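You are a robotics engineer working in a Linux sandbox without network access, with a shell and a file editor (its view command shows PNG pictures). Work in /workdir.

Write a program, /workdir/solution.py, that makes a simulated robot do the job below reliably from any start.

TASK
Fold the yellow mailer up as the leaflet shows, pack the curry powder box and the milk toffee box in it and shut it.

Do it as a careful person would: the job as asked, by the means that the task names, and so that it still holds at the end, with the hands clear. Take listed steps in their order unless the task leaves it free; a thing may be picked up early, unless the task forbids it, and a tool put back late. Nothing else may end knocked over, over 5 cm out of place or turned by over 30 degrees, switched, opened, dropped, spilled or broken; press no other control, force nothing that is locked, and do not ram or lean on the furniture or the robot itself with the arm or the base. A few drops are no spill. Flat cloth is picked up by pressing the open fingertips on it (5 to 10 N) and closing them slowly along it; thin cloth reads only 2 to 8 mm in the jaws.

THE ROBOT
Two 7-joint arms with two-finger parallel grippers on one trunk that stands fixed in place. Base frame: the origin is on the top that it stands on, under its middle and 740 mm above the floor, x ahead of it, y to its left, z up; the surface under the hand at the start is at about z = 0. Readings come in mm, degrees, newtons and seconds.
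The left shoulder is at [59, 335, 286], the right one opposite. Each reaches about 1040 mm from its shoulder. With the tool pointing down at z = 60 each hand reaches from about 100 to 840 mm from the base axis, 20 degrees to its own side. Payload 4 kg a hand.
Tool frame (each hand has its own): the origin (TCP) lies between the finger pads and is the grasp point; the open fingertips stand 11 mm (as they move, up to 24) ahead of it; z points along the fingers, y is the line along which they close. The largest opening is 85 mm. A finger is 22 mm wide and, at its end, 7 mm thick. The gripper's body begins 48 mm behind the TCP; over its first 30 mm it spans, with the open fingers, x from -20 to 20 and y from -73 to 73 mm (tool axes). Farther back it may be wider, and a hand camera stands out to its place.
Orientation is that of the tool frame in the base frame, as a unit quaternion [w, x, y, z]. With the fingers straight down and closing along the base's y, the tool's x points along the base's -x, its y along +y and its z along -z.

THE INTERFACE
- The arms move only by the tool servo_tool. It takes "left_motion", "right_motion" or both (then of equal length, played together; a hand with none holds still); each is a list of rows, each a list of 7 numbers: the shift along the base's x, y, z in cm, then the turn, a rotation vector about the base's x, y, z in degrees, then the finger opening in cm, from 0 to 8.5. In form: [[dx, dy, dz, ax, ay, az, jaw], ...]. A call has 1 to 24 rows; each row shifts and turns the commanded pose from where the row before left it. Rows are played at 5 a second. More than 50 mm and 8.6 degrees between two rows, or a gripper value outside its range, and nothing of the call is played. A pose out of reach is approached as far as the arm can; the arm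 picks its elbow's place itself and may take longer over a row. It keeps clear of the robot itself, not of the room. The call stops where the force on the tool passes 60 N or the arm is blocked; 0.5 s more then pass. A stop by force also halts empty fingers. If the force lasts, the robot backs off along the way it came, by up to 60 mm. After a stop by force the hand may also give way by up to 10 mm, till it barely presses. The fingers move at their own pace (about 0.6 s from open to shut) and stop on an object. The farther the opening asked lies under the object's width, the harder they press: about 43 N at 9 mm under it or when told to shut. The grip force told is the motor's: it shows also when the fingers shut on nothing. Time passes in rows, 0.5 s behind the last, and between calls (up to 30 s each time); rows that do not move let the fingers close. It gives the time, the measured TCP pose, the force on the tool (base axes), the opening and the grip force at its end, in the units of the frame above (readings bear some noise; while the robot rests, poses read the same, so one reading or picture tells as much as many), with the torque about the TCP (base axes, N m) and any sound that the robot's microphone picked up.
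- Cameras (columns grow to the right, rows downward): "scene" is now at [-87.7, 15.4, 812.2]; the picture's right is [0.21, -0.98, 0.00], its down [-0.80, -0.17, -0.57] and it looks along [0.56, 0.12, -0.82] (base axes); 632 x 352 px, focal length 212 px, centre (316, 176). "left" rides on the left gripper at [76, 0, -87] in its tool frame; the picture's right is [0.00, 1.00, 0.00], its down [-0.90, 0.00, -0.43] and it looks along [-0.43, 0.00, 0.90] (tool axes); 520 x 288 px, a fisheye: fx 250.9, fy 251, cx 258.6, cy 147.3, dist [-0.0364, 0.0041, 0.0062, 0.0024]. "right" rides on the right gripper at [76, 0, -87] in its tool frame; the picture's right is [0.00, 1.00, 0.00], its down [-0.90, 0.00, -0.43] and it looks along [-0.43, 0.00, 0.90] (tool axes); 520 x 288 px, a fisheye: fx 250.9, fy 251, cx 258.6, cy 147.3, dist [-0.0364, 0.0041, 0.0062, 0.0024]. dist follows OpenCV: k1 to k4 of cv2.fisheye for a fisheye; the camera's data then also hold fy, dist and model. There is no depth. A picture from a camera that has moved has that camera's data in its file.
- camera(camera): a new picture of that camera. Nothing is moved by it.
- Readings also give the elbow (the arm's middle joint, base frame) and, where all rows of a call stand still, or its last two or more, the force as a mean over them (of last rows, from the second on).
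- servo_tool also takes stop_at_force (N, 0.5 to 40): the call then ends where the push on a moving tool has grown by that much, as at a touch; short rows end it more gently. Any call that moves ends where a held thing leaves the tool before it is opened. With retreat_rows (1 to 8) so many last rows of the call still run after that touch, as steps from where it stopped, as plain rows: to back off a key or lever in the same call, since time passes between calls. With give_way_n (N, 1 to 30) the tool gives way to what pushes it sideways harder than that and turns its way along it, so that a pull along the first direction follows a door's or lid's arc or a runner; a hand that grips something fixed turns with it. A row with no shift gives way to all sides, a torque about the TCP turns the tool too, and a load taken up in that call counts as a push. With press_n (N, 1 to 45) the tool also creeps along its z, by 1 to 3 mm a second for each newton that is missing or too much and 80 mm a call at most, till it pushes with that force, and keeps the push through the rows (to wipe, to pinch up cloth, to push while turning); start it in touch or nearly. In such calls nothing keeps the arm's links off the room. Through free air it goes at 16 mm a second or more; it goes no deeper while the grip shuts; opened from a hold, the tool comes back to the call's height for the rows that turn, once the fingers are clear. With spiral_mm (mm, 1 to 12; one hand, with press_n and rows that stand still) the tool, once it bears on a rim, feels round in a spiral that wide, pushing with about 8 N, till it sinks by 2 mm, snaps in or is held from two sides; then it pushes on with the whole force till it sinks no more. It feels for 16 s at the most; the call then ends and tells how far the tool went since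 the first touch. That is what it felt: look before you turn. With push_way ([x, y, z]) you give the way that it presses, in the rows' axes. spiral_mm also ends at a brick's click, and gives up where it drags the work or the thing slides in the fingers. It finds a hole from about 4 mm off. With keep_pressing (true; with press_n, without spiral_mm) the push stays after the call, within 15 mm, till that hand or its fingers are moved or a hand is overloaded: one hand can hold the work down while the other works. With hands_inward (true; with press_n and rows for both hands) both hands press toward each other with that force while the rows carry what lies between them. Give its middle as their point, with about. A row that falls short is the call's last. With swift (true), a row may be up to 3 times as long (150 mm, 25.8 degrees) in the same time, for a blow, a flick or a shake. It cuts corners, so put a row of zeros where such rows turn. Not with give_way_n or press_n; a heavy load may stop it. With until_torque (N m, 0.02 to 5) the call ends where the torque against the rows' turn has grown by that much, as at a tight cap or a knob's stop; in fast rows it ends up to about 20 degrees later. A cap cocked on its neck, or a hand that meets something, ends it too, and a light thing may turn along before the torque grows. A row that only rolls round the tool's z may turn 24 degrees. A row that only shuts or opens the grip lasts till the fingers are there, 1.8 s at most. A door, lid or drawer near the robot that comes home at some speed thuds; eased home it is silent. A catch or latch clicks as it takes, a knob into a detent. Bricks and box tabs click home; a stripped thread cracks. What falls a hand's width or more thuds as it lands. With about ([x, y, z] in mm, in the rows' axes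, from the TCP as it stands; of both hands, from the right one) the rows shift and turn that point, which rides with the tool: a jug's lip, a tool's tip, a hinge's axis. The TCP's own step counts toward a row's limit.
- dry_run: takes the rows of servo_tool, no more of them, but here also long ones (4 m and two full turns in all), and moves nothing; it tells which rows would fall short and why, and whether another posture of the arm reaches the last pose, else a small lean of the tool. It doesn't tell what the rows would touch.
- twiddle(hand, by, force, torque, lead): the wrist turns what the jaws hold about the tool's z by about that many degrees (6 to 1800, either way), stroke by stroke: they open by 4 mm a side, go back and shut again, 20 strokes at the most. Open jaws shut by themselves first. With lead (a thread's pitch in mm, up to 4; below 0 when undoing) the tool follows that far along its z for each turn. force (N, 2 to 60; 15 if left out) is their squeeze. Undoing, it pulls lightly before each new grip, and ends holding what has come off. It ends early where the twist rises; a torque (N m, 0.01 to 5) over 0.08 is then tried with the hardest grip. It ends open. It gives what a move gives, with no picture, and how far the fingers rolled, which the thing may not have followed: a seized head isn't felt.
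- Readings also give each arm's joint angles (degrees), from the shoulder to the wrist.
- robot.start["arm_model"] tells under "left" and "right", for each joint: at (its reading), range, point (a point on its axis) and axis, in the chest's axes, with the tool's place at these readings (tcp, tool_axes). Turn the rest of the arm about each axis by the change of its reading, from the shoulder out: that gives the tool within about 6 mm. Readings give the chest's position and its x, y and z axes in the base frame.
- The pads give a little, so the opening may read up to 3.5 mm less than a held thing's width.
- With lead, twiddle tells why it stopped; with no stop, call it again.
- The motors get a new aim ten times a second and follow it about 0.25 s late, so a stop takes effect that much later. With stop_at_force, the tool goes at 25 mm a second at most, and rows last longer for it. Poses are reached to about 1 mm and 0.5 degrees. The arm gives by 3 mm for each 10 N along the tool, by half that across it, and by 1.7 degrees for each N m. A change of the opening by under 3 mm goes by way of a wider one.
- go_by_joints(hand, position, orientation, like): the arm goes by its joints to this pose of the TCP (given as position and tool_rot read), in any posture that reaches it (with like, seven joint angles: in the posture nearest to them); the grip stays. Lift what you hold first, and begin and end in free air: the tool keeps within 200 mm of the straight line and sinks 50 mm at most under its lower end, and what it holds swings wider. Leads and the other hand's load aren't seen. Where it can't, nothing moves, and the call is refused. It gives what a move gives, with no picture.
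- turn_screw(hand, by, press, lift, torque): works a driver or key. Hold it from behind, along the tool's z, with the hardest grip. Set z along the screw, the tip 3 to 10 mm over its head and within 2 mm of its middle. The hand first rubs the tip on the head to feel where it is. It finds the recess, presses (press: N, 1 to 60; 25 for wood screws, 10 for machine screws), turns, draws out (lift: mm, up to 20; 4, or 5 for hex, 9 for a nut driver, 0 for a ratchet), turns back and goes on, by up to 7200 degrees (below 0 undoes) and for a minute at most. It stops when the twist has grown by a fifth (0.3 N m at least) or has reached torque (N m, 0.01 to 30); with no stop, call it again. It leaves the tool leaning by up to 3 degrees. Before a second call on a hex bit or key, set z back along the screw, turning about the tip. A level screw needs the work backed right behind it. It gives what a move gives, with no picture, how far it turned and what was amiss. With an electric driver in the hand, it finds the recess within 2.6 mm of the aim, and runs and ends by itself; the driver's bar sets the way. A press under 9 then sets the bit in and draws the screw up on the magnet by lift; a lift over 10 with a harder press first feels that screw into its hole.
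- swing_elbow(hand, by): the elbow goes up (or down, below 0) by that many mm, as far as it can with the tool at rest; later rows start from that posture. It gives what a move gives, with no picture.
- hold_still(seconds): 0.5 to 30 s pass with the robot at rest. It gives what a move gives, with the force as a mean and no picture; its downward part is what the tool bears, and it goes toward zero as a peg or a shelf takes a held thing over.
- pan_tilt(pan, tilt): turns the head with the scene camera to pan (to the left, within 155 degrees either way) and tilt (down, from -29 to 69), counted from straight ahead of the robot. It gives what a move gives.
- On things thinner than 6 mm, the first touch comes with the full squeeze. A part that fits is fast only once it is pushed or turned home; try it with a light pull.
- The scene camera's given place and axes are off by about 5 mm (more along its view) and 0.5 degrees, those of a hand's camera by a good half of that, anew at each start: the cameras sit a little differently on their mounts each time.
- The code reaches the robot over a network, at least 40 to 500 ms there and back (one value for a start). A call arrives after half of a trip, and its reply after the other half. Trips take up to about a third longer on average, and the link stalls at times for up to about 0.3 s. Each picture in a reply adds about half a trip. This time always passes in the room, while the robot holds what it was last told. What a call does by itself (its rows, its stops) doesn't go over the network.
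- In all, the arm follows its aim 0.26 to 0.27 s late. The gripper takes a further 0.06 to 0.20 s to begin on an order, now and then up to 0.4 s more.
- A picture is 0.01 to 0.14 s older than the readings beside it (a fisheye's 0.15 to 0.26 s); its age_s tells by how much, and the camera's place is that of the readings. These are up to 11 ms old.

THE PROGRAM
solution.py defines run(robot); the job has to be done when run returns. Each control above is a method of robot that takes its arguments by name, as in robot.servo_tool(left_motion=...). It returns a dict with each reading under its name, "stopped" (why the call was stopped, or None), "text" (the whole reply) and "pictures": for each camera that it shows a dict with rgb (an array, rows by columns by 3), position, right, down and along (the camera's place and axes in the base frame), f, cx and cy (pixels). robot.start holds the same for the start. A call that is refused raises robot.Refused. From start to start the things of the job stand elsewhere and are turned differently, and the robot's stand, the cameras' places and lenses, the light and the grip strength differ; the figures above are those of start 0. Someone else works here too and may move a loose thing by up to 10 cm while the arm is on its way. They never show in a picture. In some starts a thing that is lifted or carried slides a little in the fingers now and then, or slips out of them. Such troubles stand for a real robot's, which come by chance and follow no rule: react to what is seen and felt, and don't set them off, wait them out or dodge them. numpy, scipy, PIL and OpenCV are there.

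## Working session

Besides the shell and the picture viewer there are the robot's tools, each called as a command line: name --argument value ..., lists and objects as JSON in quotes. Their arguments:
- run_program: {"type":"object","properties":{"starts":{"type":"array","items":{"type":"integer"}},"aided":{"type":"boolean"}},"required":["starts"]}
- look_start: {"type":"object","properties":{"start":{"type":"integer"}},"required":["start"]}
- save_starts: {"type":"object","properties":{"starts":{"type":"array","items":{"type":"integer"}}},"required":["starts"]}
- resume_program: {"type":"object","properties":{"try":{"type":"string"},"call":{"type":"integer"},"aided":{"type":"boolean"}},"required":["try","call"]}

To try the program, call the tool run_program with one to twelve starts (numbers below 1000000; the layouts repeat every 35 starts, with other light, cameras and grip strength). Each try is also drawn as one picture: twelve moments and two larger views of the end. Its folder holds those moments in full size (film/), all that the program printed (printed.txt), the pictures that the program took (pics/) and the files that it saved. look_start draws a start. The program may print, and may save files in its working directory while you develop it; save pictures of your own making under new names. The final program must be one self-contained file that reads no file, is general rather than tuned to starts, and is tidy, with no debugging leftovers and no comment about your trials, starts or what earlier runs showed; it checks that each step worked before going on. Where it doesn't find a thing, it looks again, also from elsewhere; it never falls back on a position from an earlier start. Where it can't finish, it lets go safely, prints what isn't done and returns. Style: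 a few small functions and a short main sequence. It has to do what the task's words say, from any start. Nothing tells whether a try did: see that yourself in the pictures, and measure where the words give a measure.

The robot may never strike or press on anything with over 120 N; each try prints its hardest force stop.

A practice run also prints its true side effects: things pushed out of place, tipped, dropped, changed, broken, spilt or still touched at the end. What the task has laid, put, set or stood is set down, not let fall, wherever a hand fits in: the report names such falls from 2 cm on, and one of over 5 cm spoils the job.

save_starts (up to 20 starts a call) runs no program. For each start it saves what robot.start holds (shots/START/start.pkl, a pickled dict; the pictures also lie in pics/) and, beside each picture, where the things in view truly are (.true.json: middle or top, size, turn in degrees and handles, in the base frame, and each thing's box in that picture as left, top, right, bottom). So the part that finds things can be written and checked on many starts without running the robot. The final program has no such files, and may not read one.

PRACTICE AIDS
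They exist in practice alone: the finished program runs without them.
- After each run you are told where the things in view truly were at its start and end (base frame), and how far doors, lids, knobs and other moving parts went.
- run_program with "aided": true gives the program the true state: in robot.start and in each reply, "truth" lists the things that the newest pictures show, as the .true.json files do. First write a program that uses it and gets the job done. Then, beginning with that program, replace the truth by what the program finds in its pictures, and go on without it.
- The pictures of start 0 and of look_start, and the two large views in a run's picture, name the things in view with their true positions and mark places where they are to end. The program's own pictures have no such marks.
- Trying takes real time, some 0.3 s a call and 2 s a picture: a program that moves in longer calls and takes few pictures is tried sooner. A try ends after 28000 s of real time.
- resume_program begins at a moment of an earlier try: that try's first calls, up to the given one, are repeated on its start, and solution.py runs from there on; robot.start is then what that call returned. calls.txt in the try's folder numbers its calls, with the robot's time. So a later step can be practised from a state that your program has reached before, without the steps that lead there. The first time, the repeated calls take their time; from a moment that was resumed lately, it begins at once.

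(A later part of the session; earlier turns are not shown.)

View /workdir/v/m1.png

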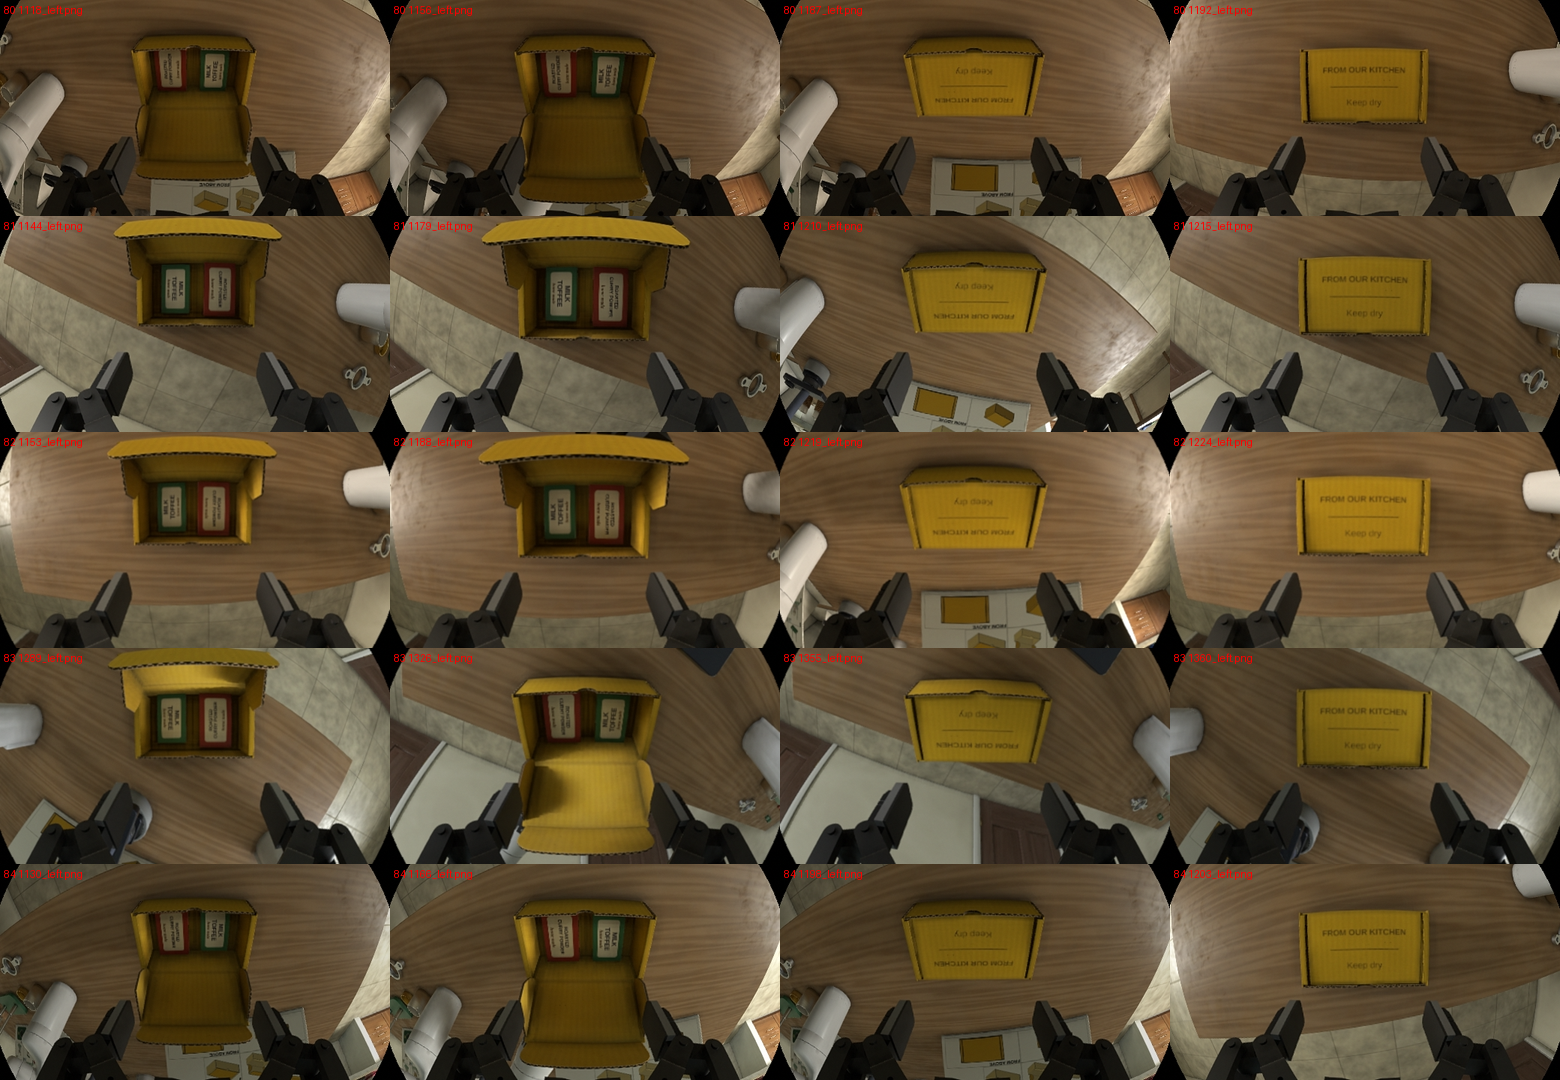

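View /workdir/v/m2.png

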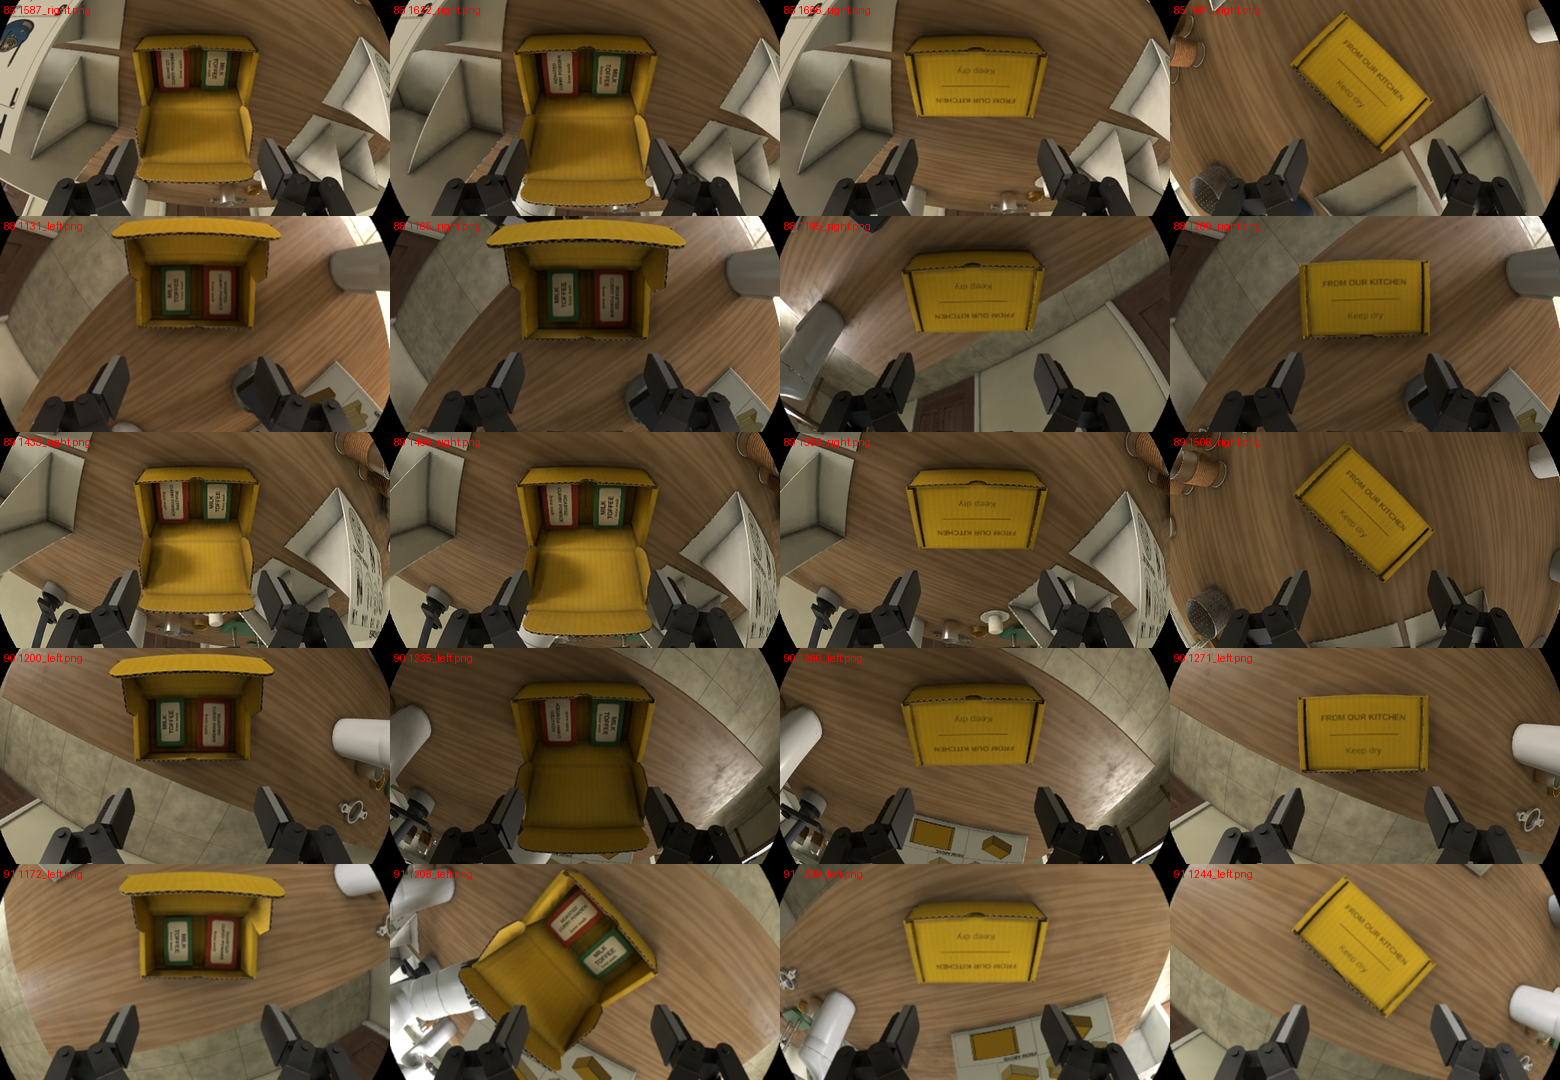

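run_program --starts '[92,93,94,95,96,98,99,100,101,102,103,104]' --aided false

```text
start 92: the program ran to its end; ended at 2832 s after 1256 calls; force stops 0; side effects: none; picture: runs/092_start92/film.png
truly, at the start (base frame, mm): yellow mailer middle [504.0, 444.0, 2.0], turned -170.0 degrees; curry powder box middle [847.0, 288.0, 9.0], turned 12.0 degrees; yellow mailer inside top [504.0, 440.0, 3.0], turned -170.0 degrees; milk toffee box middle [271.0, 282.0, 9.0], turned -29.0 degrees; leaflet middle [530.0, 46.0, 133.0], turned 180.0 degrees; leaflet middle [530.0, -162.0, 133.0], turned 0.0 degrees; yellow mailer right front ear middle [384.0, 505.0, 2.0], turned to -0.0 degrees (shut 90.0, open 0.0); yellow mailer front wall middle [490.0, 524.0, 2.0], turned to 0.0 degrees (shut 90.0, open 0.0); yellow mailer right lid wing middle [433.0, 267.0, 2.0], turned to 0.0 degrees (shut 90.0, open 0.0); yellow mailer tuck flap middle [544.0, 208.0, 2.0], turned to -0.0 degrees (shut 90.0, open 0.0); yellow mailer right outer wall middle [386.0, 424.0, 2.0], turned to -0.0 degrees (shut 90.0, open 0.0); yellow mailer right wall top middle [353.0, 418.0, 2.0], turned to -0.0 degrees (shut 90.0, open 0.0); yellow mailer left front ear middle [596.0, 541.0, 2.0], turned to -0.0 degrees (shut 90.0, open 0.0); yellow mailer right inner wall middle [321.0, 413.0, 2.0], turned to -0.0 degrees (shut 90.0, open 0.0); yellow mailer lid middle [531.0, 283.0, 2.0], turned to -0.0 degrees (shut 90.0, open 0.0); yellow mailer left outer wall middle [621.0, 464.0, 2.0], turned to -0.0 degrees (shut 90.0, open 0.0)
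truly, at the end (base frame, mm): wide pierced sleeve middle [195.0, -455.0, 38.0], turned 0.0 degrees
truly, parts that move: yellow mailer right front ear turns from 90 (shut) to 0 (open) degrees: -0 at the start, -78.6 to 165.3 on the way, 89.4 at the end; yellow mailer front wall turns from 90 (shut) to 0 (open) degrees: 0 at the start, 0 to 161.3 on the way, 89.1 at the end; yellow mailer right lid wing turns from 90 (shut) to 0 (open) degrees: 0 at the start, -1.7 to 163.6 on the way, 93.9 at the end; yellow mailer tuck flap turns from 90 (shut) to 0 (open) degrees: -0 at the start, -10.8 to 116.9 on the way, 88.2 at the end; yellow mailer right outer wall turns from 90 (shut) to 0 (open) degrees: -0 at the start, -0 to 90.5 on the way, 89.5 at the end; yellow mailer right wall top turns from 90 (shut) to 0 (open) degrees: -0 at the start, -0.2 to 93.9 on the way, 89.3 at the end; yellow mailer left front ear turns from 90 (shut) to 0 (open) degrees: -0 at the start, -78.6 to 159.3 on the way, 89.4 at the end; yellow mailer right inner wall turns from 90 (shut) to 0 (open) degrees: -0 at the start, -0 to 134.3 on the way, 90 at the end
63 s: folding the front wall
298 s: lifting the lid
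571 s: folding the back wall
677 s: folding an ear
809 s: folding an ear
900 s: folding an ear
1080 s: folding an ear
1285 s: raising a side
1412 s: locking a side
1535 s: raising a side
1705 s: locking a side
1867 s: packing
1955 s: packing
    the milk toffee box slipped out of the fingers
2036 s: packing
2148 s: bending a wing
2309 s: bending a wing
2474 s: bending the tuck flap
2611 s: shutting the lid
The mailer is packed and shut. Its back wall and lid are folded by 91 and 89 degrees.

start 93: the program ran to its end; ended at 3809 s after 1688 calls; force stops 0; side effects: parcel toffee was dropped, not set down; milk toffee box was let fall 9 cm into its place; picture: runs/092_start93/film.png
truly, at the start (base frame, mm): yellow mailer middle [197.0, -58.0, 2.0], turned 111.0 degrees; curry powder box middle [234.0, -411.0, 9.0], turned -158.0 degrees; yellow mailer inside top [193.0, -59.0, 3.0], turned 111.0 degrees; milk toffee box middle [59.0, 191.0, 9.0], turned -74.0 degrees; yellow mailer front wall middle [273.0, -28.0, 2.0], turned to 0.0 degrees (shut 90.0, open 0.0); yellow mailer left front ear middle [310.0, -129.0, 2.0], turned to -0.0 degrees (shut 90.0, open 0.0); yellow mailer right front ear middle [233.0, 72.0, 2.0], turned to -0.0 degrees (shut 90.0, open 0.0); yellow mailer left outer wall middle [239.0, -169.0, 2.0], turned to -0.0 degrees (shut 90.0, open 0.0); yellow mailer left wall top middle [251.0, -200.0, 2.0], turned to -0.0 degrees (shut 90.0, open 0.0); yellow mailer right outer wall middle [154.0, 54.0, 2.0], turned to -0.0 degrees (shut 90.0, open 0.0); yellow mailer left inner wall middle [263.0, -231.0, 2.0], turned to -0.0 degrees (shut 90.0, open 0.0); yellow mailer right wall top middle [142.0, 85.0, 2.0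], turned to -0.0 degrees (shut 90.0, open 0.0); yellow mailer back wall middle [120.0, -87.0, 2.0], turned to -0.0 degrees (shut 90.0, open 0.0); yellow mailer right inner wall middle [130.0, 116.0, 2.0], turned to -0.0 degrees (shut 90.0, open 0.0); yellow mailer left back ear middle [160.0, -187.0, 2.0], turned to 0.0 degrees (shut 90.0, open 0.0); yellow mailer right back ear middle [83.0, 14.0, 2.0], turned to 0.0 degrees (shut 90.0, open 0.0)
truly, at the end (base frame, mm): yellow mailer middle [228.0, 43.0, 2.0], turned -160.0 degrees; curry powder box middle [194.0, 27.0, 12.0], turned -70.0 degrees; yellow mailer inside top [229.0, 39.0, 3.0], turned -160.0 degrees; milk toffee box middle [237.0, 38.0, 22.0], turned -65.0 degrees; press stand middle [70.0, 800.0, 103.0], turned 90.0 degrees; dough roll middle [-5.0, 600.0, 32.0], turned 90.0 degrees; ring cradle middle [230.0, 560.0, 7.0], turned 94.0 degrees; dough saucer middle [-5.0, 600.0, 3.0], turned 90.0 degrees
truly, parts that move: yellow mailer front wall turns from 90 (shut) to 0 (open) degrees: 0 at the start, 0 to 161.7 on the way, 90 at the end; yellow mailer left front ear turns from 90 (shut) to 0 (open) degrees: -0 at the start, -78.8 to 159.5 on the way, 89.4 at the end; yellow mailer right front ear turns from 90 (shut) to 0 (open) degrees: -0 at the start, -78.8 to 161.3 on the way, 89.4 at the end; yellow mailer left outer wall turns from 90 (shut) to 0 (open) degrees: -0 at the start, -0.2 to 90.5 on the way, 89.5 at the end; yellow mailer left wall top turns from 90 (shut) to 0 (open) degrees: -0 at the start, -0 to 89.1 on the way, 88 at the end; yellow mailer right outer wall turns from 90 (shut) to 0 (open) degrees: -0 at the start, -0.1 to 90.5 on the way, 89.5 at the end; yellow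 mailer left inner wall turns from 90 (shut) to 0 (open) degrees: -0 at the start, -0 to 135.9 on the way, 91.4 at the end; yellow mailer right wall top turns from 90 (shut) to 0 (open) degrees: -0 at the start, -0.9 to 94.3 on the way, 91.5 at the end
70 s: folding the front wall
308 s: lifting the lid
516 s: folding the back wall
701 s: folding an ear
828 s: folding an ear
981 s: folding an ear
1079 s: folding an ear
1274 s: raising a side
1402 s: locking a side
1526 s: raising a side
1692 s: locking a side
1870 s: leaning the lid back
1999 s: packing
2114 s: packing
    the milk toffee box slipped out of the fingers
2256 s: packing
    the milk toffee box could not be picked up
2630 s: packing
    the milk toffee box could not be picked up
3022 s: packing
    the milk toffee box could not be picked up
3407 s: packing
    the milk toffee box could not be picked up
Stopped: packing did not work. Not done: packing, bending a wing, bending the tuck flap, shutting the lid, pressing the lid home

start 94: the program ran to its end; ended at 2612 s after 1265 calls; force stops 0; side effects: none; picture: runs/092_start94/film.png
truly, at the start (base frame, mm): yellow mailer middle [183.0, 21.0, 2.0], turned 95.0 degrees; curry powder box middle [-1.0, -167.0, 9.0], turned 172.0 degrees; yellow mailer inside top [179.0, 20.0, 3.0], turned 95.0 degrees; milk toffee box middle [161.0, 282.0, 9.0], turned -178.0 degrees; yellow mailer left front ear middle [274.0, -79.0, 2.0], turned to -0.0 degrees (shut 90.0, open 0.0); yellow mailer front wall middle [265.0, 28.0, 2.0], turned to 0.0 degrees (shut 90.0, open 0.0); yellow mailer right front ear middle [253.0, 135.0, 2.0], turned to -0.0 degrees (shut 90.0, open 0.0); yellow mailer left outer wall middle [194.0, -98.0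, 2.0], turned to -0.0 degrees (shut 90.0, open 0.0); yellow mailer left wall top middle [198.0, -132.0, 2.0], turned to -0.0 degrees (shut 90.0, open 0.0); yellow mailer left inner wall middle [201.0, -164.0, 2.0], turned to -0.0 degrees (shut 90.0, open 0.0); yellow mailer right inner wall middle [166.0, 206.0, 2.0], turned to -0.0 degrees (shut 90.0, open 0.0); yellow mailer right wall top middle [169.0, 173.0, 2.0], turned to -0.0 degrees (shut 90.0, open 0.0); yellow mailer right outer wall middle [172.0, 139.0, 2.0], turned to -0.0 degrees (shut 90.0, open 0.0); yellow mailer left back ear middle [113.0, -94.0, 2.0], turned to 0.0 degrees (shut 90.0, open 0.0); yellow mailer back wall middle [101.0, 13.0, 2.0], turned to -0.0 degrees (shut 90.0, open 0.0)
truly, at the end (base frame, mm): steel barrel middle [110.0, 600.0, 35.0], turned 90.0 degrees; brass die middle [110.0, 710.0, 11.0], turned 90.0 degrees; ring cradle middle [230.0, 660.0, 7.0], turned 94.0 degrees; dough roll middle [-5.0, 700.0, 32.0], turned 90.0 degrees; dough saucer middle [-5.0, 700.0, 3.0], turned 90.0 degrees; press stand middle [70.0, 900.0, 103.0], turned 90.0 degrees
truly, parts that move: yellow mailer left front ear turns from 90 (shut) to 0 (open) degrees: -0 at the start, -77.8 to 161.7 on the way, 89.4 at the end; yellow mailer front wall turns from 90 (shut) to 0 (open) degrees: 0 at the start, 0 to 161 on the way, 89.1 at the end; yellow mailer right front ear turns from 90 (shut) to 0 (open) degrees: -0 at the start, -77.8 to 158.3 on the way, 89.4 at the end; yellow mailer left outer wall turns from 90 (shut) to 0 (open) degrees: -0 at the start, -0.2 to 90.5 on the way, 89.5 at the end; yellow mailer left wall top turns from 90 (shut) to 0 (open) degrees: -0 at the start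, -0 to 92.8 on the way, 89.2 at the end; yellow mailer left inner wall turns from 90 (shut) to 0 (open) degrees: -0 at the start, -0 to 135.6 on the way, 90.2 at the end; yellow mailer right inner wall turns from 90 (shut) to 0 (open) degrees: -0 at the start, -0 to 139.4 on the way, 89.8 at the end; yellow mailer right wall top turns from 90 (shut) to 0 (open) degrees: -0 at the start, -1 to 94.9 on the way, 89.6 at the end
60 s: folding the front wall
318 s: lifting the lid
581 s: folding the back wall
698 s: folding an ear
803 s: folding an ear
928 s: folding an ear
1032 s: folding an ear
1206 s: raising a side
1314 s: locking a side
1412 s: raising a side
1555 s: locking a side
1710 s: packing
1790 s: packing
    the milk toffee box slipped out of the fingers
1895 s: packing
2001 s: bending a wing
2132 s: bending a wing
2289 s: bending the tuck flap
2415 s: shutting the lid
The mailer is packed and shut. Its back wall and lid are folded by 91 and 86 degrees.

start 95: the simulator could not run this start; take another

start 96: the program ran to its end; ended at 2319 s after 1153 calls; force stops 1, the hardest at 60 N; side effects: none; picture: runs/092_start96/film.png
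truly, at the start (base frame, mm): yellow mailer middle [491.0, 462.0, 2.0], turned 165.0 degrees; curry powder box middle [838.0, 321.0, 9.0], turned 10.0 degrees; yellow mailer inside top [490.0, 458.0, 3.0], turned 165.0 degrees; milk toffee box middle [262.0, 289.0, 9.0], turned 15.0 degrees; leaflet middle [530.0, 49.0, 133.0], turned 180.0 degrees; yellow mailer right front ear middle [408.0, 567.0, 2.0], turned to -0.0 degrees (shut 90.0, open 0.0); leaflet middle [530.0, -162.0, 133.0], turned 0.0 degrees; yellow mailer front wall middle [512.0, 541.0, 2.0], turned to 0.0 degrees (shut 90.0, open 0.0); yellow mailer right outer wall middle [376.0, 492.0, 2.0], turned to -0.0 degrees (shut 90.0, open 0.0); yellow mailer right wall top middle [343.0, 500.0, 2.0], turned to -0.0 degrees (shut 90.0, open 0.0); yellow mailer right inner wall middle [312.0, 509.0, 2.0], turned to -0.0 degrees (shut 90.0, open 0.0); yellow mailer tuck flap middle [431.0, 230.0, 2.0], turned to -0.0 degrees (shut 90.0, open 0.0); yellow mailer left front ear middle [616.0, 512.0, 2.0], turned to -0.0 degrees (shut 90.0, open 0.0); yellow mailer right back ear middle [367.0, 411.0, 2.0], turned to 0.0 degrees (shut 90.0, open 0.0); yellow mailer back wall middle [471.0, 382.0, 2.0], turned to -0.0 degrees (shut 90.0, open 0.0); yellow mailer left outer wall middle [607.0, 432.0, 2.0], turned to -0.0 degrees (shut 90.0, open 0.0)
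truly, at the end (base frame, mm): wide pierced sleeve middle [195.0, -455.0, 38.0], turned 0.0 degrees
truly, parts that move: yellow mailer right front ear turns from 90 (shut) to 0 (open) degrees: -0 at the start, -78 to 164.5 on the way, 89.4 at the end; yellow mailer front wall turns from 90 (shut) to 0 (open) degrees: 0 at the start, 0 to 161.1 on the way, 89.5 at the end; yellow mailer right outer wall turns from 90 (shut) to 0 (open) degrees: -0 at the start, -0 to 90.5 on the way, 89.6 at the end; yellow mailer right wall top turns from 90 (shut) to 0 (open) degrees: -0 at the start, -0.1 to 85.9 on the way, 81.5 at the end; yellow mailer right inner wall turns from 90 (shut) to 0 (open) degrees: -0 at the start, -0.1 to 138.8 on the way, 97.7 at the end; yellow mailer tuck flap turns from 90 (shut) to 0 (open) degrees: -0 at the start, -12.6 to 119.5 on the way, 87.9 at the end; yellow mailer left front ear turns from 90 (shut) to 0 (open) degrees: -0 at the start, -78 to 159.9 on the way, 89.4 at the end; yellow mailer right back ear turns from 90 (shut) to 0 (open) degrees: 0 at the start, -30.5 to 171.2 on the way, 89.5 at the end
55 s: folding the front wall
195 s: lifting the lid
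411 s: folding the back wall
507 s: folding an ear
631 s: folding an ear
714 s: folding an ear
876 s: folding an ear
1026 s: raising a side
1134 s: locking a side
1280 s: raising a side
1439 s: locking a side
1550 s: packing
1626 s: packing
1732 s: bending a wing
1862 s: bending a wing
2004 s: bending the tuck flap
2130 s: shutting the lid
The mailer is packed and shut. Its back wall and lid are folded by 91 and 93 degrees.

start 98: the program ran to its end; ended at 2945 s after 1294 calls; force stops 1, the hardest at 60 N; side effects: none; picture: runs/092_start98/film.png
truly, at the start (base frame, mm): yellow mailer middle [491.0, 494.0, 2.0], turned 171.0 degrees; curry powder box middle [776.0, 373.0, 9.0], turned -61.0 degrees; yellow mailer inside top [490.0, 490.0, 3.0], turned 171.0 degrees; milk toffee box middle [208.0, 316.0, 9.0], turned 99.0 degrees; yellow mailer right front ear middle [397.0, 590.0, 2.0], turned to -0.0 degrees (shut 90.0, open 0.0); yellow mailer front wall middle [503.0, 575.0, 2.0], turned to -0.0 degrees (shut 90.0, open 0.0); leaflet middle [624.0, 58.0, 133.0], turned 179.0 degrees; leaflet middle [530.0, -162.0, 133.0], turned 0.0 degrees; yellow mailer right outer wall middle [373.0, 512.0, 2.0], turned to -0.0 degrees (shut 90.0, open 0.0); yellow mailer right wall top middle [339.0, 517.0, 2.0], turned to -0.0 degrees (shut 90.0, open 0.0); yellow mailer left front ear middle [609.0, 557.0, 2.0], turned to -0.0 degrees (shut 90.0, open 0.0); yellow mailer right inner wall middle [307.0, 522.0, 2.0], turned to -0.0 degrees (shut 90.0, open 0.0); yellow mailer right back ear middle [372.0, 431.0, 2.0], turned to 0.0 degrees (shut 90.0, open 0.0); yellow mailer tuck flap middle [454.0, 257.0, 2.0], turned to -0.0 degrees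 (shut 90.0, open 0.0); yellow mailer back wall middle [478.0, 413.0, 2.0], turned to -0.0 degrees (shut 90.0, open 0.0); yellow mailer left outer wall middle [608.0, 476.0, 2.0], turned to -0.0 degrees (shut 90.0, open 0.0)
truly, at the end (base frame, mm): wide pierced sleeve middle [195.0, -455.0, 38.0], turned 0.0 degrees
truly, parts that move: yellow mailer right front ear turns from 90 (shut) to 0 (open) degrees: -0 at the start, -78.6 to 166.7 on the way, 89.4 at the end; yellow mailer front wall turns from 90 (shut) to 0 (open) degrees: -0 at the start, -0 to 161.3 on the way, 89.1 at the end; yellow mailer right outer wall turns from 90 (shut) to 0 (open) degrees: -0 at the start, -0.2 to 90.5 on the way, 89.6 at the end; yellow mailer right wall top turns from 90 (shut) to 0 (open) degrees: -0 at the start, -1 to 88.4 on the way, 83.6 at the end; yellow mailer left front ear turns from 90 (shut) to 0 (open) degrees: -0 at the start, -78.6 to 172 on the way, 89.4 at the end; yellow mailer right inner wall turns from 90 (shut) to 0 (open) degrees: -0 at the start, -0.1 to 137 on the way, 95.6 at the end; yellow mailer right back ear turns from 90 (shut) to 0 (open) degrees: 0 at the start, -22.1 to 167.8 on the way, 89.4 at the end; yellow mailer tuck flap turns from 90 (shut) to 0 (open) degrees: -0 at the start, -10.6 to 116.9 on the way, 88.2 at the end
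62 s: folding the front wall
244 s: lifting the lid
544 s: folding the back wall
650 s: folding an ear
    the ear jammed
795 s: folding an ear
931 s: folding an ear
1011 s: folding an ear
1103 s: folding an ear
1228 s: raising a side
1338 s: locking a side
1507 s: folding an ear
1635 s: raising a side
1801 s: locking a side
1930 s: packing
2082 s: packing
2223 s: bending a wing
2383 s: bending a wing
2550 s: bending the tuck flap
2704 s: shutting the lid
The mailer is packed and shut. Its back wall and lid are folded by 91 and 91 degrees.

start 99: the program ran to its end; ended at 3037 s after 1259 calls; force stops 0; side effects: none; picture: runs/092_start99/film.png
truly, at the start (base frame, mm): yellow mailer middle [594.0, 440.0, 2.0], turned 177.0 degrees; curry powder box middle [875.0, 454.0, 9.0], turned 45.0 degrees; yellow mailer inside top [593.0, 436.0, 3.0], turned 177.0 degrees; milk toffee box middle [263.0, 281.0, 9.0], turned -146.0 degrees; yellow mailer right front ear middle [491.0, 526.0, 2.0], turned to -0.0 degrees (shut 90.0, open 0.0); leaflet middle [530.0, 46.0, 133.0], turned 180.0 degrees; yellow mailer right wall top middle [441.0, 449.0, 2.0], turned to -0.0 degrees (shut 90.0, open 0.0); yellow mailer right inner wall middle [408.0, 451.0, 2.0], turned to -0.0 degrees (shut 90.0, open 0.0); yellow mailer right outer wall middle [475.0, 447.0, 2.0], turned to -0.0 degrees (shut 90.0, open 0.0); yellow mailer front wall middle [598.0, 521.0, 2.0], turned to 0.0 degrees (shut 90.0, open 0.0); yellow mailer right back ear middle [482.0, 366.0, 2.0], turned to 0.0 degrees (shut 90.0, open 0.0); leaflet middle [530.0, -162.0, 133.0], turned 0.0 degrees; yellow mailer left front ear middle [706.0, 514.0, 2.0], turned to -0.0 degrees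 (shut 90.0, open 0.0); yellow mailer back wall middle [589.0, 358.0, 2.0], turned to -0.0 degrees (shut 90.0, open 0.0); yellow mailer left outer wall middle [712.0, 433.0, 2.0], turned to -0.0 degrees (shut 90.0, open 0.0); yellow mailer right lid wing middle [485.0, 283.0, 2.0], turned to 0.0 degrees (shut 90.0, open 0.0)
truly, at the end (base frame, mm): wide pierced sleeve middle [195.0, -455.0, 38.0], turned 0.0 degrees
truly, parts that move: yellow mailer right front ear turns from 90 (shut) to 0 (open) degrees: -0 at the start, -76.9 to 165.3 on the way, 89.4 at the end; yellow mailer right wall top turns from 90 (shut) to 0 (open) degrees: -0 at the start, -0.6 to 94.6 on the way, 88.5 at the end; yellow mailer right inner wall turns from 90 (shut) to 0 (open) degrees: -0 at the start, -0 to 134.1 on the way, 90.8 at the end; yellow mailer right outer wall turns from 90 (shut) to 0 (open) degrees: -0 at the start, -0 to 90.5 on the way, 89.5 at the end; yellow mailer front wall turns from 90 (shut) to 0 (open) degrees: 0 at the start, 0 to 160.7 on the way, 89 at the end; yellow mailer right back ear turns from 90 (shut) to 0 (open) degrees: 0 at the start, -30.5 to 171.8 on the way, 89.4 at the end; yellow mailer left front ear turns from 90 (shut) to 0 (open) degrees: -0 at the start, -76.9 to 156.7 on the way, 89.4 at the end; yellow mailer back wall turns from 90 (shut) to 0 (open) degrees: -0 at the start, -0 to 149.2 on the way, 91.3 at the end
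68 s: folding the front wall
406 s: lifting the lid
664 s: folding the back wall
775 s: folding an ear
    the ear jammed
913 s: folding an ear
1058 s: folding an ear
1153 s: folding an ear
1298 s: folding an ear
1449 s: raising a side
1590 s: locking a side
1720 s: raising a side
1944 s: locking a side
2120 s: packing
2191 s: packing
2325 s: bending a wing
2476 s: bending a wing
2647 s: bending the tuck flap
2794 s: shutting the lid
The mailer is packed and shut. Its back wall and lid are folded by 91 and 89 degrees.

start 100: the program ran to its end; ended at 2509 s after 1209 calls; force stops 0; side effects: none; picture: runs/092_start100/film.png
truly, at the start (base frame, mm): yellow mailer middle [562.0, 458.0, 2.0], turned -148.0 degrees; curry powder box middle [813.0, 455.0, 9.0], turned 122.0 degrees; yellow mailer inside top [564.0, 454.0, 3.0], turned -148.0 degrees; milk toffee box middle [242.0, 350.0, 9.0], turned -144.0 degrees; yellow mailer right front ear middle [428.0, 470.0, 2.0], turned to -0.0 degrees (shut 90.0, open 0.0); yellow mailer front wall middle [519.0, 527.0, 2.0], turned to 0.0 degrees (shut 90.0, open 0.0); yellow mailer right outer wall middle [461.0, 396.0, 2.0], turned to -0.0 degrees (shut 90.0, open 0.0); yellow mailer right wall top middle [432.0, 378.0, 2.0], turned to -0.0 degrees (shut 90.0, open 0.0); yellow mailer right inner wall middle [404.0, 361.0, 2.0], turned to -0.0 degrees (shut 90.0, open 0.0); yellow mailer right back ear middle [513.0, 333.0, 2.0], turned to 0.0 degrees (shut 90.0, open 0.0); leaflet middle [530.0, 46.0, 133.0], turned 180.0 degrees; yellow mailer left front ear middle [612.0, 583.0, 2.0], turned to -0.0 degrees (shut 90.0, open 0.0); yellow mailer back wall middle [605.0, 388.0, 2.0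], turned to -0.0 degrees (shut 90.0, open 0.0); yellow mailer left outer wall middle [664.0, 520.0, 2.0], turned to -0.0 degrees (shut 90.0, open 0.0); yellow mailer left wall top middle [692.0, 538.0, 2.0], turned to -0.0 degrees (shut 90.0, open 0.0); yellow mailer left back ear middle [696.0, 445.0, 2.0], turned to 0.0 degrees (shut 90.0, open 0.0)
truly, at the end (base frame, mm): wide pierced sleeve middle [195.0, -455.0, 38.0], turned 0.0 degrees
truly, parts that move: yellow mailer right front ear turns from 90 (shut) to 0 (open) degrees: -0 at the start, -78.4 to 168.3 on the way, 89.4 at the end; yellow mailer front wall turns from 90 (shut) to 0 (open) degrees: 0 at the start, 0 to 161.2 on the way, 89.5 at the end; yellow mailer right outer wall turns from 90 (shut) to 0 (open) degrees: -0 at the start, -0 to 90.5 on the way, 89.5 at the end; yellow mailer right wall top turns from 90 (shut) to 0 (open) degrees: -0 at the start, -1.1 to 91.7 on the way, 88.4 at the end; yellow mailer right inner wall turns from 90 (shut) to 0 (open) degrees: -0 at the start, -0 to 131.6 on the way, 90.9 at the end; yellow mailer right back ear turns from 90 (shut) to 0 (open) degrees: 0 at the start, -31.6 to 168.2 on the way, 89.5 at the end; yellow mailer left front ear turns from 90 (shut) to 0 (open) degrees: -0 at the start, -78.4 to 159.7 on the way, 89.4 at the end; yellow mailer back wall turns from 90 (shut) to 0 (open) degrees: -0 at the start, -0 to 149.5 on the way, 90.9 at the end
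54 s: folding the front wall
283 s: lifting the lid
507 s: folding the back wall
602 s: folding an ear
725 s: folding an ear
810 s: folding an ear
970 s: folding an ear
1123 s: raising a side
1277 s: locking a side
1424 s: raising a side
1591 s: locking a side
1740 s: packing
1804 s: packing
1868 s: bending a wing
2014 s: bending a wing
2162 s: bending the tuck flap
2295 s: shutting the lid
The mailer is packed and shut. Its back wall and lid are folded by 90 and 93 degrees.

start 101: the program ran to its end; ended at 2938 s after 1262 calls; force stops 1, the hardest at 60 N; side effects: none; picture: runs/092_start101/film.png
truly, at the start (base frame, mm): yellow mailer middle [587.0, 476.0, 2.0], turned -170.0 degrees; curry powder box middle [886.0, 273.0, 9.0], turned 13.0 degrees; yellow mailer inside top [588.0, 472.0, 3.0], turned -170.0 degrees; milk toffee box middle [200.0, 439.0, 9.0], turned 46.0 degrees; yellow mailer right front ear middle [467.0, 537.0, 2.0], turned to -0.0 degrees (shut 90.0, open 0.0); yellow mailer right wall top middle [436.0, 450.0, 2.0], turned to -0.0 degrees (shut 90.0, open 0.0); yellow mailer right outer wall middle [470.0, 456.0, 2.0], turned to -0.0 degrees (shut 90.0, open 0.0); yellow mailer right inner wall middle [404.0, 444.0, 2.0], turned to -0.0 degrees (shut 90.0, open 0.0); yellow mailer front wall middle [573.0, 557.0, 2.0], turned to 0.0 degrees (shut 90.0, open 0.0); yellow mailer right back ear middle [495.0, 378.0, 2.0], turned to 0.0 degrees (shut 90.0, open 0.0); leaflet middle [572.0, 69.0, 133.0], turned -176.0 degrees; yellow mailer back wall middle [601.0, 395.0, 2.0], turned to -0.0 degrees (shut 90.0, open 0.0); yellow mailer right lid wing middle [517.0, 299.0, 2.0], turned to 0.0 degrees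 (shut 90.0, open 0.0); yellow mailer left front ear middle [679.0, 574.0, 2.0], turned to -0.0 degrees (shut 90.0, open 0.0); leaflet middle [530.0, -162.0, 133.0], turned 0.0 degrees; yellow mailer left outer wall middle [704.0, 497.0, 2.0], turned to -0.0 degrees (shut 90.0, open 0.0)
truly, at the end (base frame, mm): wide pierced sleeve middle [195.0, -455.0, 38.0], turned 0.0 degrees; yellow mailer right wall top middle [362.0, 450.0, 63.0], turned to 86.7 degrees (shut 90.0, open 0.0); yellow mailer right outer wall middle [359.0, 451.0, 32.0], turned to 89.6 degrees (shut 90.0, open 0.0); yellow mailer right inner wall middle [366.0, 450.0, 33.0], turned to 92.6 degrees (shut 90.0, open 0.0)
truly, parts that move: yellow mailer right front ear turns from 90 (shut) to 0 (open) degrees: -0 at the start, -78 to 164.1 on the way, 89.4 at the end; yellow mailer right wall top turns from 90 (shut) to 0 (open) degrees: -0 at the start, -0.9 to 91.7 on the way, 86.7 at the end; yellow mailer right outer wall turns from 90 (shut) to 0 (open) degrees: -0 at the start, -0.1 to 90.5 on the way, 89.6 at the end; yellow mailer right inner wall turns from 90 (shut) to 0 (open) degrees: -0 at the start, -0 to 134.7 on the way, 92.6 at the end; yellow mailer front wall turns from 90 (shut) to 0 (open) degrees: 0 at the start, 0 to 161.1 on the way, 89.3 at the end; yellow mailer right back ear turns from 90 (shut) to 0 (open) degrees: 0 at the start, -32.7 to 171.9 on the way, 89.5 at the end; yellow mailer back wall turns from 90 (shut) to 0 (open) degrees: -0 at the start, -0 to 149.8 on the way, 91.1 at the end; yellow mailer right lid wing turns from 90 (shut) to 0 (open) degrees: 0 at the start, 0 to 162.5 on the way, 94.1 at the end
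68 s: folding the front wall
366 s: lifting the lid
573 s: folding the back wall
689 s: folding an ear
837 s: folding an ear
934 s: folding an ear
    the milk toffee box slipped out of the fingers
1016 s: folding an ear
1200 s: folding an ear
1402 s: raising a side
1521 s: locking a side
1670 s: raising a side
1848 s: locking a side
2021 s: packing
2172 s: packing
2236 s: bending a wing
2402 s: bending a wing
2561 s: bending the tuck flap
2700 s: shutting the lid
The mailer is packed and shut. Its back wall and lid are folded by 91 and 91 degrees.

start 102: the program ran to its end; ended at 1146 s after 589 calls; force stops 0; side effects: parcel toffee is still touched; picture: runs/092_start102/film.png
truly, at the start (base frame, mm): yellow mailer middle [184.0, -145.0, 2.0], turned 74.0 degrees; curry powder box middle [259.0, -370.0, 9.0], turned -33.0 degrees; yellow mailer inside top [180.0, -143.0, 3.0], turned 74.0 degrees; milk toffee box middle [20.0, 140.0, 9.0], turned -16.0 degrees; yellow mailer right front ear middle [291.0, -63.0, 2.0], turned to -0.0 degrees (shut 90.0, open 0.0); yellow mailer right wall top middle [225.0, 3.0, 2.0], turned to -0.0 degrees (shut 90.0, open 0.0); yellow mailer right outer wall middle [216.0, -30.0, 2.0], turned to -0.0 degrees (shut 90.0, open 0.0); yellow mailer right inner wall middle [234.0, 34.0, 2.0], turned to -0.0 degrees (shut 90.0, open 0.0); yellow mailer front wall middle [263.0, -167.0, 2.0], turned to 0.0 degrees (shut 90.0, open 0.0); yellow mailer right back ear middle [136.0, -19.0, 2.0], turned to 0.0 degrees (shut 90.0, open 0.0); yellow mailer left front ear middle [233.0, -270.0, 2.0], turned to -0.0 degrees (shut 90.0, open 0.0); yellow mailer back wall middle [105.0, -122.0, 2.0], turned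 to -0.0 degrees (shut 90.0, open 0.0)
truly, at the end (base frame, mm): yellow mailer middle [220.0, -152.0, 2.0], turned 144.0 degrees; curry powder box middle [-194.0, -450.0, 9.0], turned -13.0 degrees; yellow mailer inside top [217.0, -155.0, 3.0], turned 144.0 degrees; milk toffee box middle [-375.0, 317.0, 172.0], turned -82.0 degrees; heat shield middle [-590.0, 125.0, 46.0], turned -90.0 degrees; brass die middle [110.0, 610.0, 11.0], turned 90.0 degrees; press stand middle [70.0, 800.0, 103.0], turned 90.0 degrees; dough roll middle [-5.0, 600.0, 32.0], turned 90.0 degrees; steel barrel middle [110.0, 500.0, 35.0], turned 90.0 degrees; wide pierced sleeve middle [-705.0, 255.0, 38.0], turned -90.0 degrees; ring cradle middle [230.0, 560.0, 7.0], turned 94.0 degrees; dough saucer middle [-5.0, 600.0, 3.0], turned 90.0 degrees; leaflet middle [-411.0, -80.0, 133.0], turned -90.0 degrees; leaflet middle [-179.0, 800.0, 133.0], turned 90.0 degrees; leaflet middle [-204.0, -80.0, 133.0], turned 90.0 degrees
truly, parts that move: yellow mailer right front ear turns from 90 (shut) to 0 (open) degrees: -0 at the start, -78.9 to 158.3 on the way, 80.4 at the end; yellow mailer right wall top turns from 90 (shut) to 0 (open) degrees: -0 at the start, -0.3 to -0 on the way, -0.2 at the end; yellow mailer right outer wall turns from 90 (shut) to 0 (open) degrees: -0 at the start, -0 to 0.1 on the way, 0.1 at the end; yellow mailer right inner wall turns from 90 (shut) to 0 (open) degrees: -0 at the start, -0 to 0.3 on the way, 0.1 at the end; yellow mailer front wall turns from 90 (shut) to 0 (open) degrees: 0 at the start, 0 to 161.6 on the way, 76.5 at the end; yellow mailer right back ear turns from 90 (shut) to 0 (open) degrees: 0 at the start, -39.3 to 0.1 on the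 way, -14.9 at the end; yellow mailer left front ear turns from 90 (shut) to 0 (open) degrees: -0 at the start, -78.9 to 158.3 on the way, 80.6 at the end; yellow mailer back wall turns from 90 (shut) to 0 (open) degrees: -0 at the start, -0.1 to 151.5 on the way, 67.9 at the end
52 s: folding the front wall
    the curry powder box slipped out of the fingers
141 s: folding the front wall
404 s: lifting the lid
570 s: folding the back wall
694 s: folding an ear
826 s: folding an ear
934 s: folding an ear
1021 s: folding an ear
    there is no free place for the milk toffee box
    afterwards the right hand fell short: there is no free way
    afterwards the right hand fell short: there is no free way
    afterwards the right hand fell short: there is no free way
Stopped: the mailer is lost from view. Not done: folding an ear, raising a side, packing, bending a wing, bending the tuck flap, shutting the lid, pressing the lid home
The hands are not parked: the right hand fell short: there is no free way

start 103: the program ran to its end; ended at 3226 s after 1505 calls; force stops 0; side effects: none; picture: runs/092_start103/film.png
truly, at the start (base frame, mm): yellow mailer middle [164.0, 2.0, 2.0], turned 114.0 degrees; curry powder box middle [173.0, 344.0, 9.0], turned 18.0 degrees; yellow mailer inside top [160.0, 0.0, 3.0], turned 114.0 degrees; milk toffee box middle [192.0, -334.0, 9.0], turned 81.0 degrees; leaflet middle [443.0, 32.0, 133.0], turned -93.0 degrees; yellow mailer left inner wall middle [240.0, -168.0, 2.0], turned to -0.0 degrees (shut 90.0, open 0.0); yellow mailer left front ear middle [281.0, -64.0, 2.0], turned to -0.0 degrees (shut 90.0, open 0.0); yellow mailer left wall top middle [226.0, -138.0, 2.0], turned to -0.0 degrees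 (shut 90.0, open 0.0); yellow mailer left outer wall middle [212.0, -107.0, 2.0], turned to -0.0 degrees (shut 90.0, open 0.0); leaflet middle [661.0, 30.0, 133.0], turned 90.0 degrees; yellow mailer front wall middle [239.0, 35.0, 2.0], turned to 0.0 degrees (shut 90.0, open 0.0); yellow mailer left back ear middle [134.0, -129.0, 2.0], turned to 0.0 degrees (shut 90.0, open 0.0); yellow mailer right front ear middle [194.0, 133.0, 2.0], turned to -0.0 degrees (shut 90.0, open 0.0)
truly, at the end (base frame, mm): dough roll middle [255.0, -650.0, 32.0], turned -90.0 degrees; steel barrel middle [140.0, -550.0, 35.0], turned -90.0 degrees; brass die middle [140.0, -660.0, 11.0], turned -90.0 degrees; dough saucer middle [255.0, -650.0, 3.0], turned -90.0 degrees; press stand middle [180.0, -850.0, 103.0], turned -90.0 degrees; ring cradle middle [20.0, -610.0, 7.0], turned -86.0 degrees; leaflet middle [429.0, -850.0, 133.0], turned -90.0 degrees
truly, parts that move: yellow mailer left inner wall turns from 90 (shut) to 0 (open) degrees: -0 at the start, -0 to 137.7 on the way, 90.1 at the end; yellow mailer left front ear turns from 90 (shut) to 0 (open) degrees: -0 at the start, -77.6 to 159.7 on the way, 89.4 at the end; yellow mailer left wall top turns from 90 (shut) to 0 (open) degrees: -0 at the start, -0.3 to 94.8 on the way, 89.2 at the end; yellow mailer left outer wall turns from 90 (shut) to 0 (open) degrees: -0 at the start, -0.2 to 90.5 on the way, 89.5 at the end; yellow mailer front wall turns from 90 (shut) to 0 (open) degrees: 0 at the start, 0 to 161 on the way, 89.1 at the end; yellow mailer left back ear turns from 90 (shut) to 0 (open) degrees: 0 at the start, -49.9 to 169.9 on the way, 89.4 at the end; yellow mailer right front ear turns from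 90 (shut) to 0 (open) degrees: -0 at the start, -77.6 to 167.4 on the way, 89.4 at the end; yellow mailer back wall turns from 90 (shut) to 0 (open) degrees: -0 at the start, -0 to 154.5 on the way, 91.3 at the end
65 s: folding the front wall
709 s: lifting the lid
877 s: folding the back wall
1012 s: folding an ear
1168 s: folding an ear
1298 s: folding an ear
1451 s: folding an ear
1685 s: raising a side
1805 s: locking a side
1976 s: raising a side
2154 s: locking a side
2269 s: packing
2337 s: packing
2464 s: bending a wing
2634 s: bending a wing
2862 s: bending the tuck flap
3011 s: shutting the lid
The mailer is packed and shut. Its back wall and lid are folded by 91 and 90 degrees.

start 104: the program ran to its end; ended at 2406 s after 1222 calls; force stops 0; side effects: none; picture: runs/092_start104/film.png
truly, at the start (base frame, mm): yellow mailer middle [585.0, 411.0, 2.0], turned -151.0 degrees; curry powder box middle [883.0, 298.0, 9.0], turned -58.0 degrees; yellow mailer inside top [587.0, 408.0, 3.0], turned -151.0 degrees; milk toffee box middle [244.0, 332.0, 9.0], turned -16.0 degrees; leaflet middle [530.0, 46.0, 133.0], turned -180.0 degrees; yellow mailer right lid wing middle [577.0, 221.0, 2.0], turned to 0.0 degrees (shut 90.0, open 0.0); yellow mailer right front ear middle [451.0, 429.0, 2.0], turned to -0.0 degrees (shut 90.0, open 0.0); leaflet middle [530.0, -161.0, 133.0], turned 0.0 degrees; yellow mailer front wall middle [545.0, 483.0, 2.0], turned to 0.0 degrees (shut 90.0, open 0.0); yellow mailer right back ear middle [530.0, 289.0, 2.0], turned to 0.0 degrees (shut 90.0, open 0.0); yellow mailer right outer wall middle [481.0, 353.0, 2.0], turned to -0.0 degrees (shut 90.0, open 0.0); yellow mailer right inner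 wall middle [422.0, 321.0, 2.0], turned to -0.0 degrees (shut 90.0, open 0.0); yellow mailer right wall top middle [451.0, 337.0, 2.0], turned to -0.0 degrees (shut 90.0, open 0.0); yellow mailer left front ear middle [639.0, 534.0, 2.0], turned to -0.0 degrees (shut 90.0, open 0.0); yellow mailer tuck flap middle [701.0, 202.0, 2.0], turned to -0.0 degrees (shut 90.0, open 0.0); yellow mailer lid middle [664.0, 269.0, 2.0], turned to -0.0 degrees (shut 90.0, open 0.0)
truly, at the end (base frame, mm): wide pierced sleeve middle [195.0, -455.0, 38.0], turned 0.0 degrees; yellow mailer right wall top middle [350.0, 393.0, 63.0], turned to 88.6 degrees (shut 90.0, open 0.0)
truly, parts that move: yellow mailer right lid wing turns from 90 (shut) to 0 (open) degrees: 0 at the start, -1.6 to 159.7 on the way, 91.4 at the end; yellow mailer right front ear turns from 90 (shut) to 0 (open) degrees: -0 at the start, -77.6 to 168.5 on the way, 89.4 at the end; yellow mailer front wall turns from 90 (shut) to 0 (open) degrees: 0 at the start, 0 to 161 on the way, 89.5 at the end; yellow mailer right back ear turns from 90 (shut) to 0 (open) degrees: 0 at the start, -31.5 to 170.3 on the way, 89.5 at the end; yellow mailer right outer wall turns from 90 (shut) to 0 (open) degrees: -0 at the start, -0 to 90.5 on the way, 89.5 at the end; yellow mailer right inner wall turns from 90 (shut) to 0 (open) degrees: -0 at the start, -0 to 132.3 on the way, 90.8 at the end; yellow mailer right wall top turns from 90 (shut) to 0 (open) degrees: -0 at the start, -0.3 to 93.2 on the way, 88.6 at the end; yellow mailer left front ear turns from 90 (shut) to 0 (open) degrees: -0 at the start, -77.6 to 157.5 on the way, 89.4 at the end
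50 s: folding the front wall
317 s: lifting the lid
526 s: folding the back wall
618 s: folding an ear
737 s: folding an ear
820 s: folding an ear
948 s: folding an ear
1077 s: raising a side
1195 s: locking a side
1297 s: raising a side
1515 s: locking a side
1661 s: packing
1740 s: packing
1803 s: bending a wing
1946 s: bending a wing
2087 s: bending the tuck flap
2198 s: shutting the lid
The mailer is packed and shut. Its back wall and lid are folded by 90 and 90 degrees.
```

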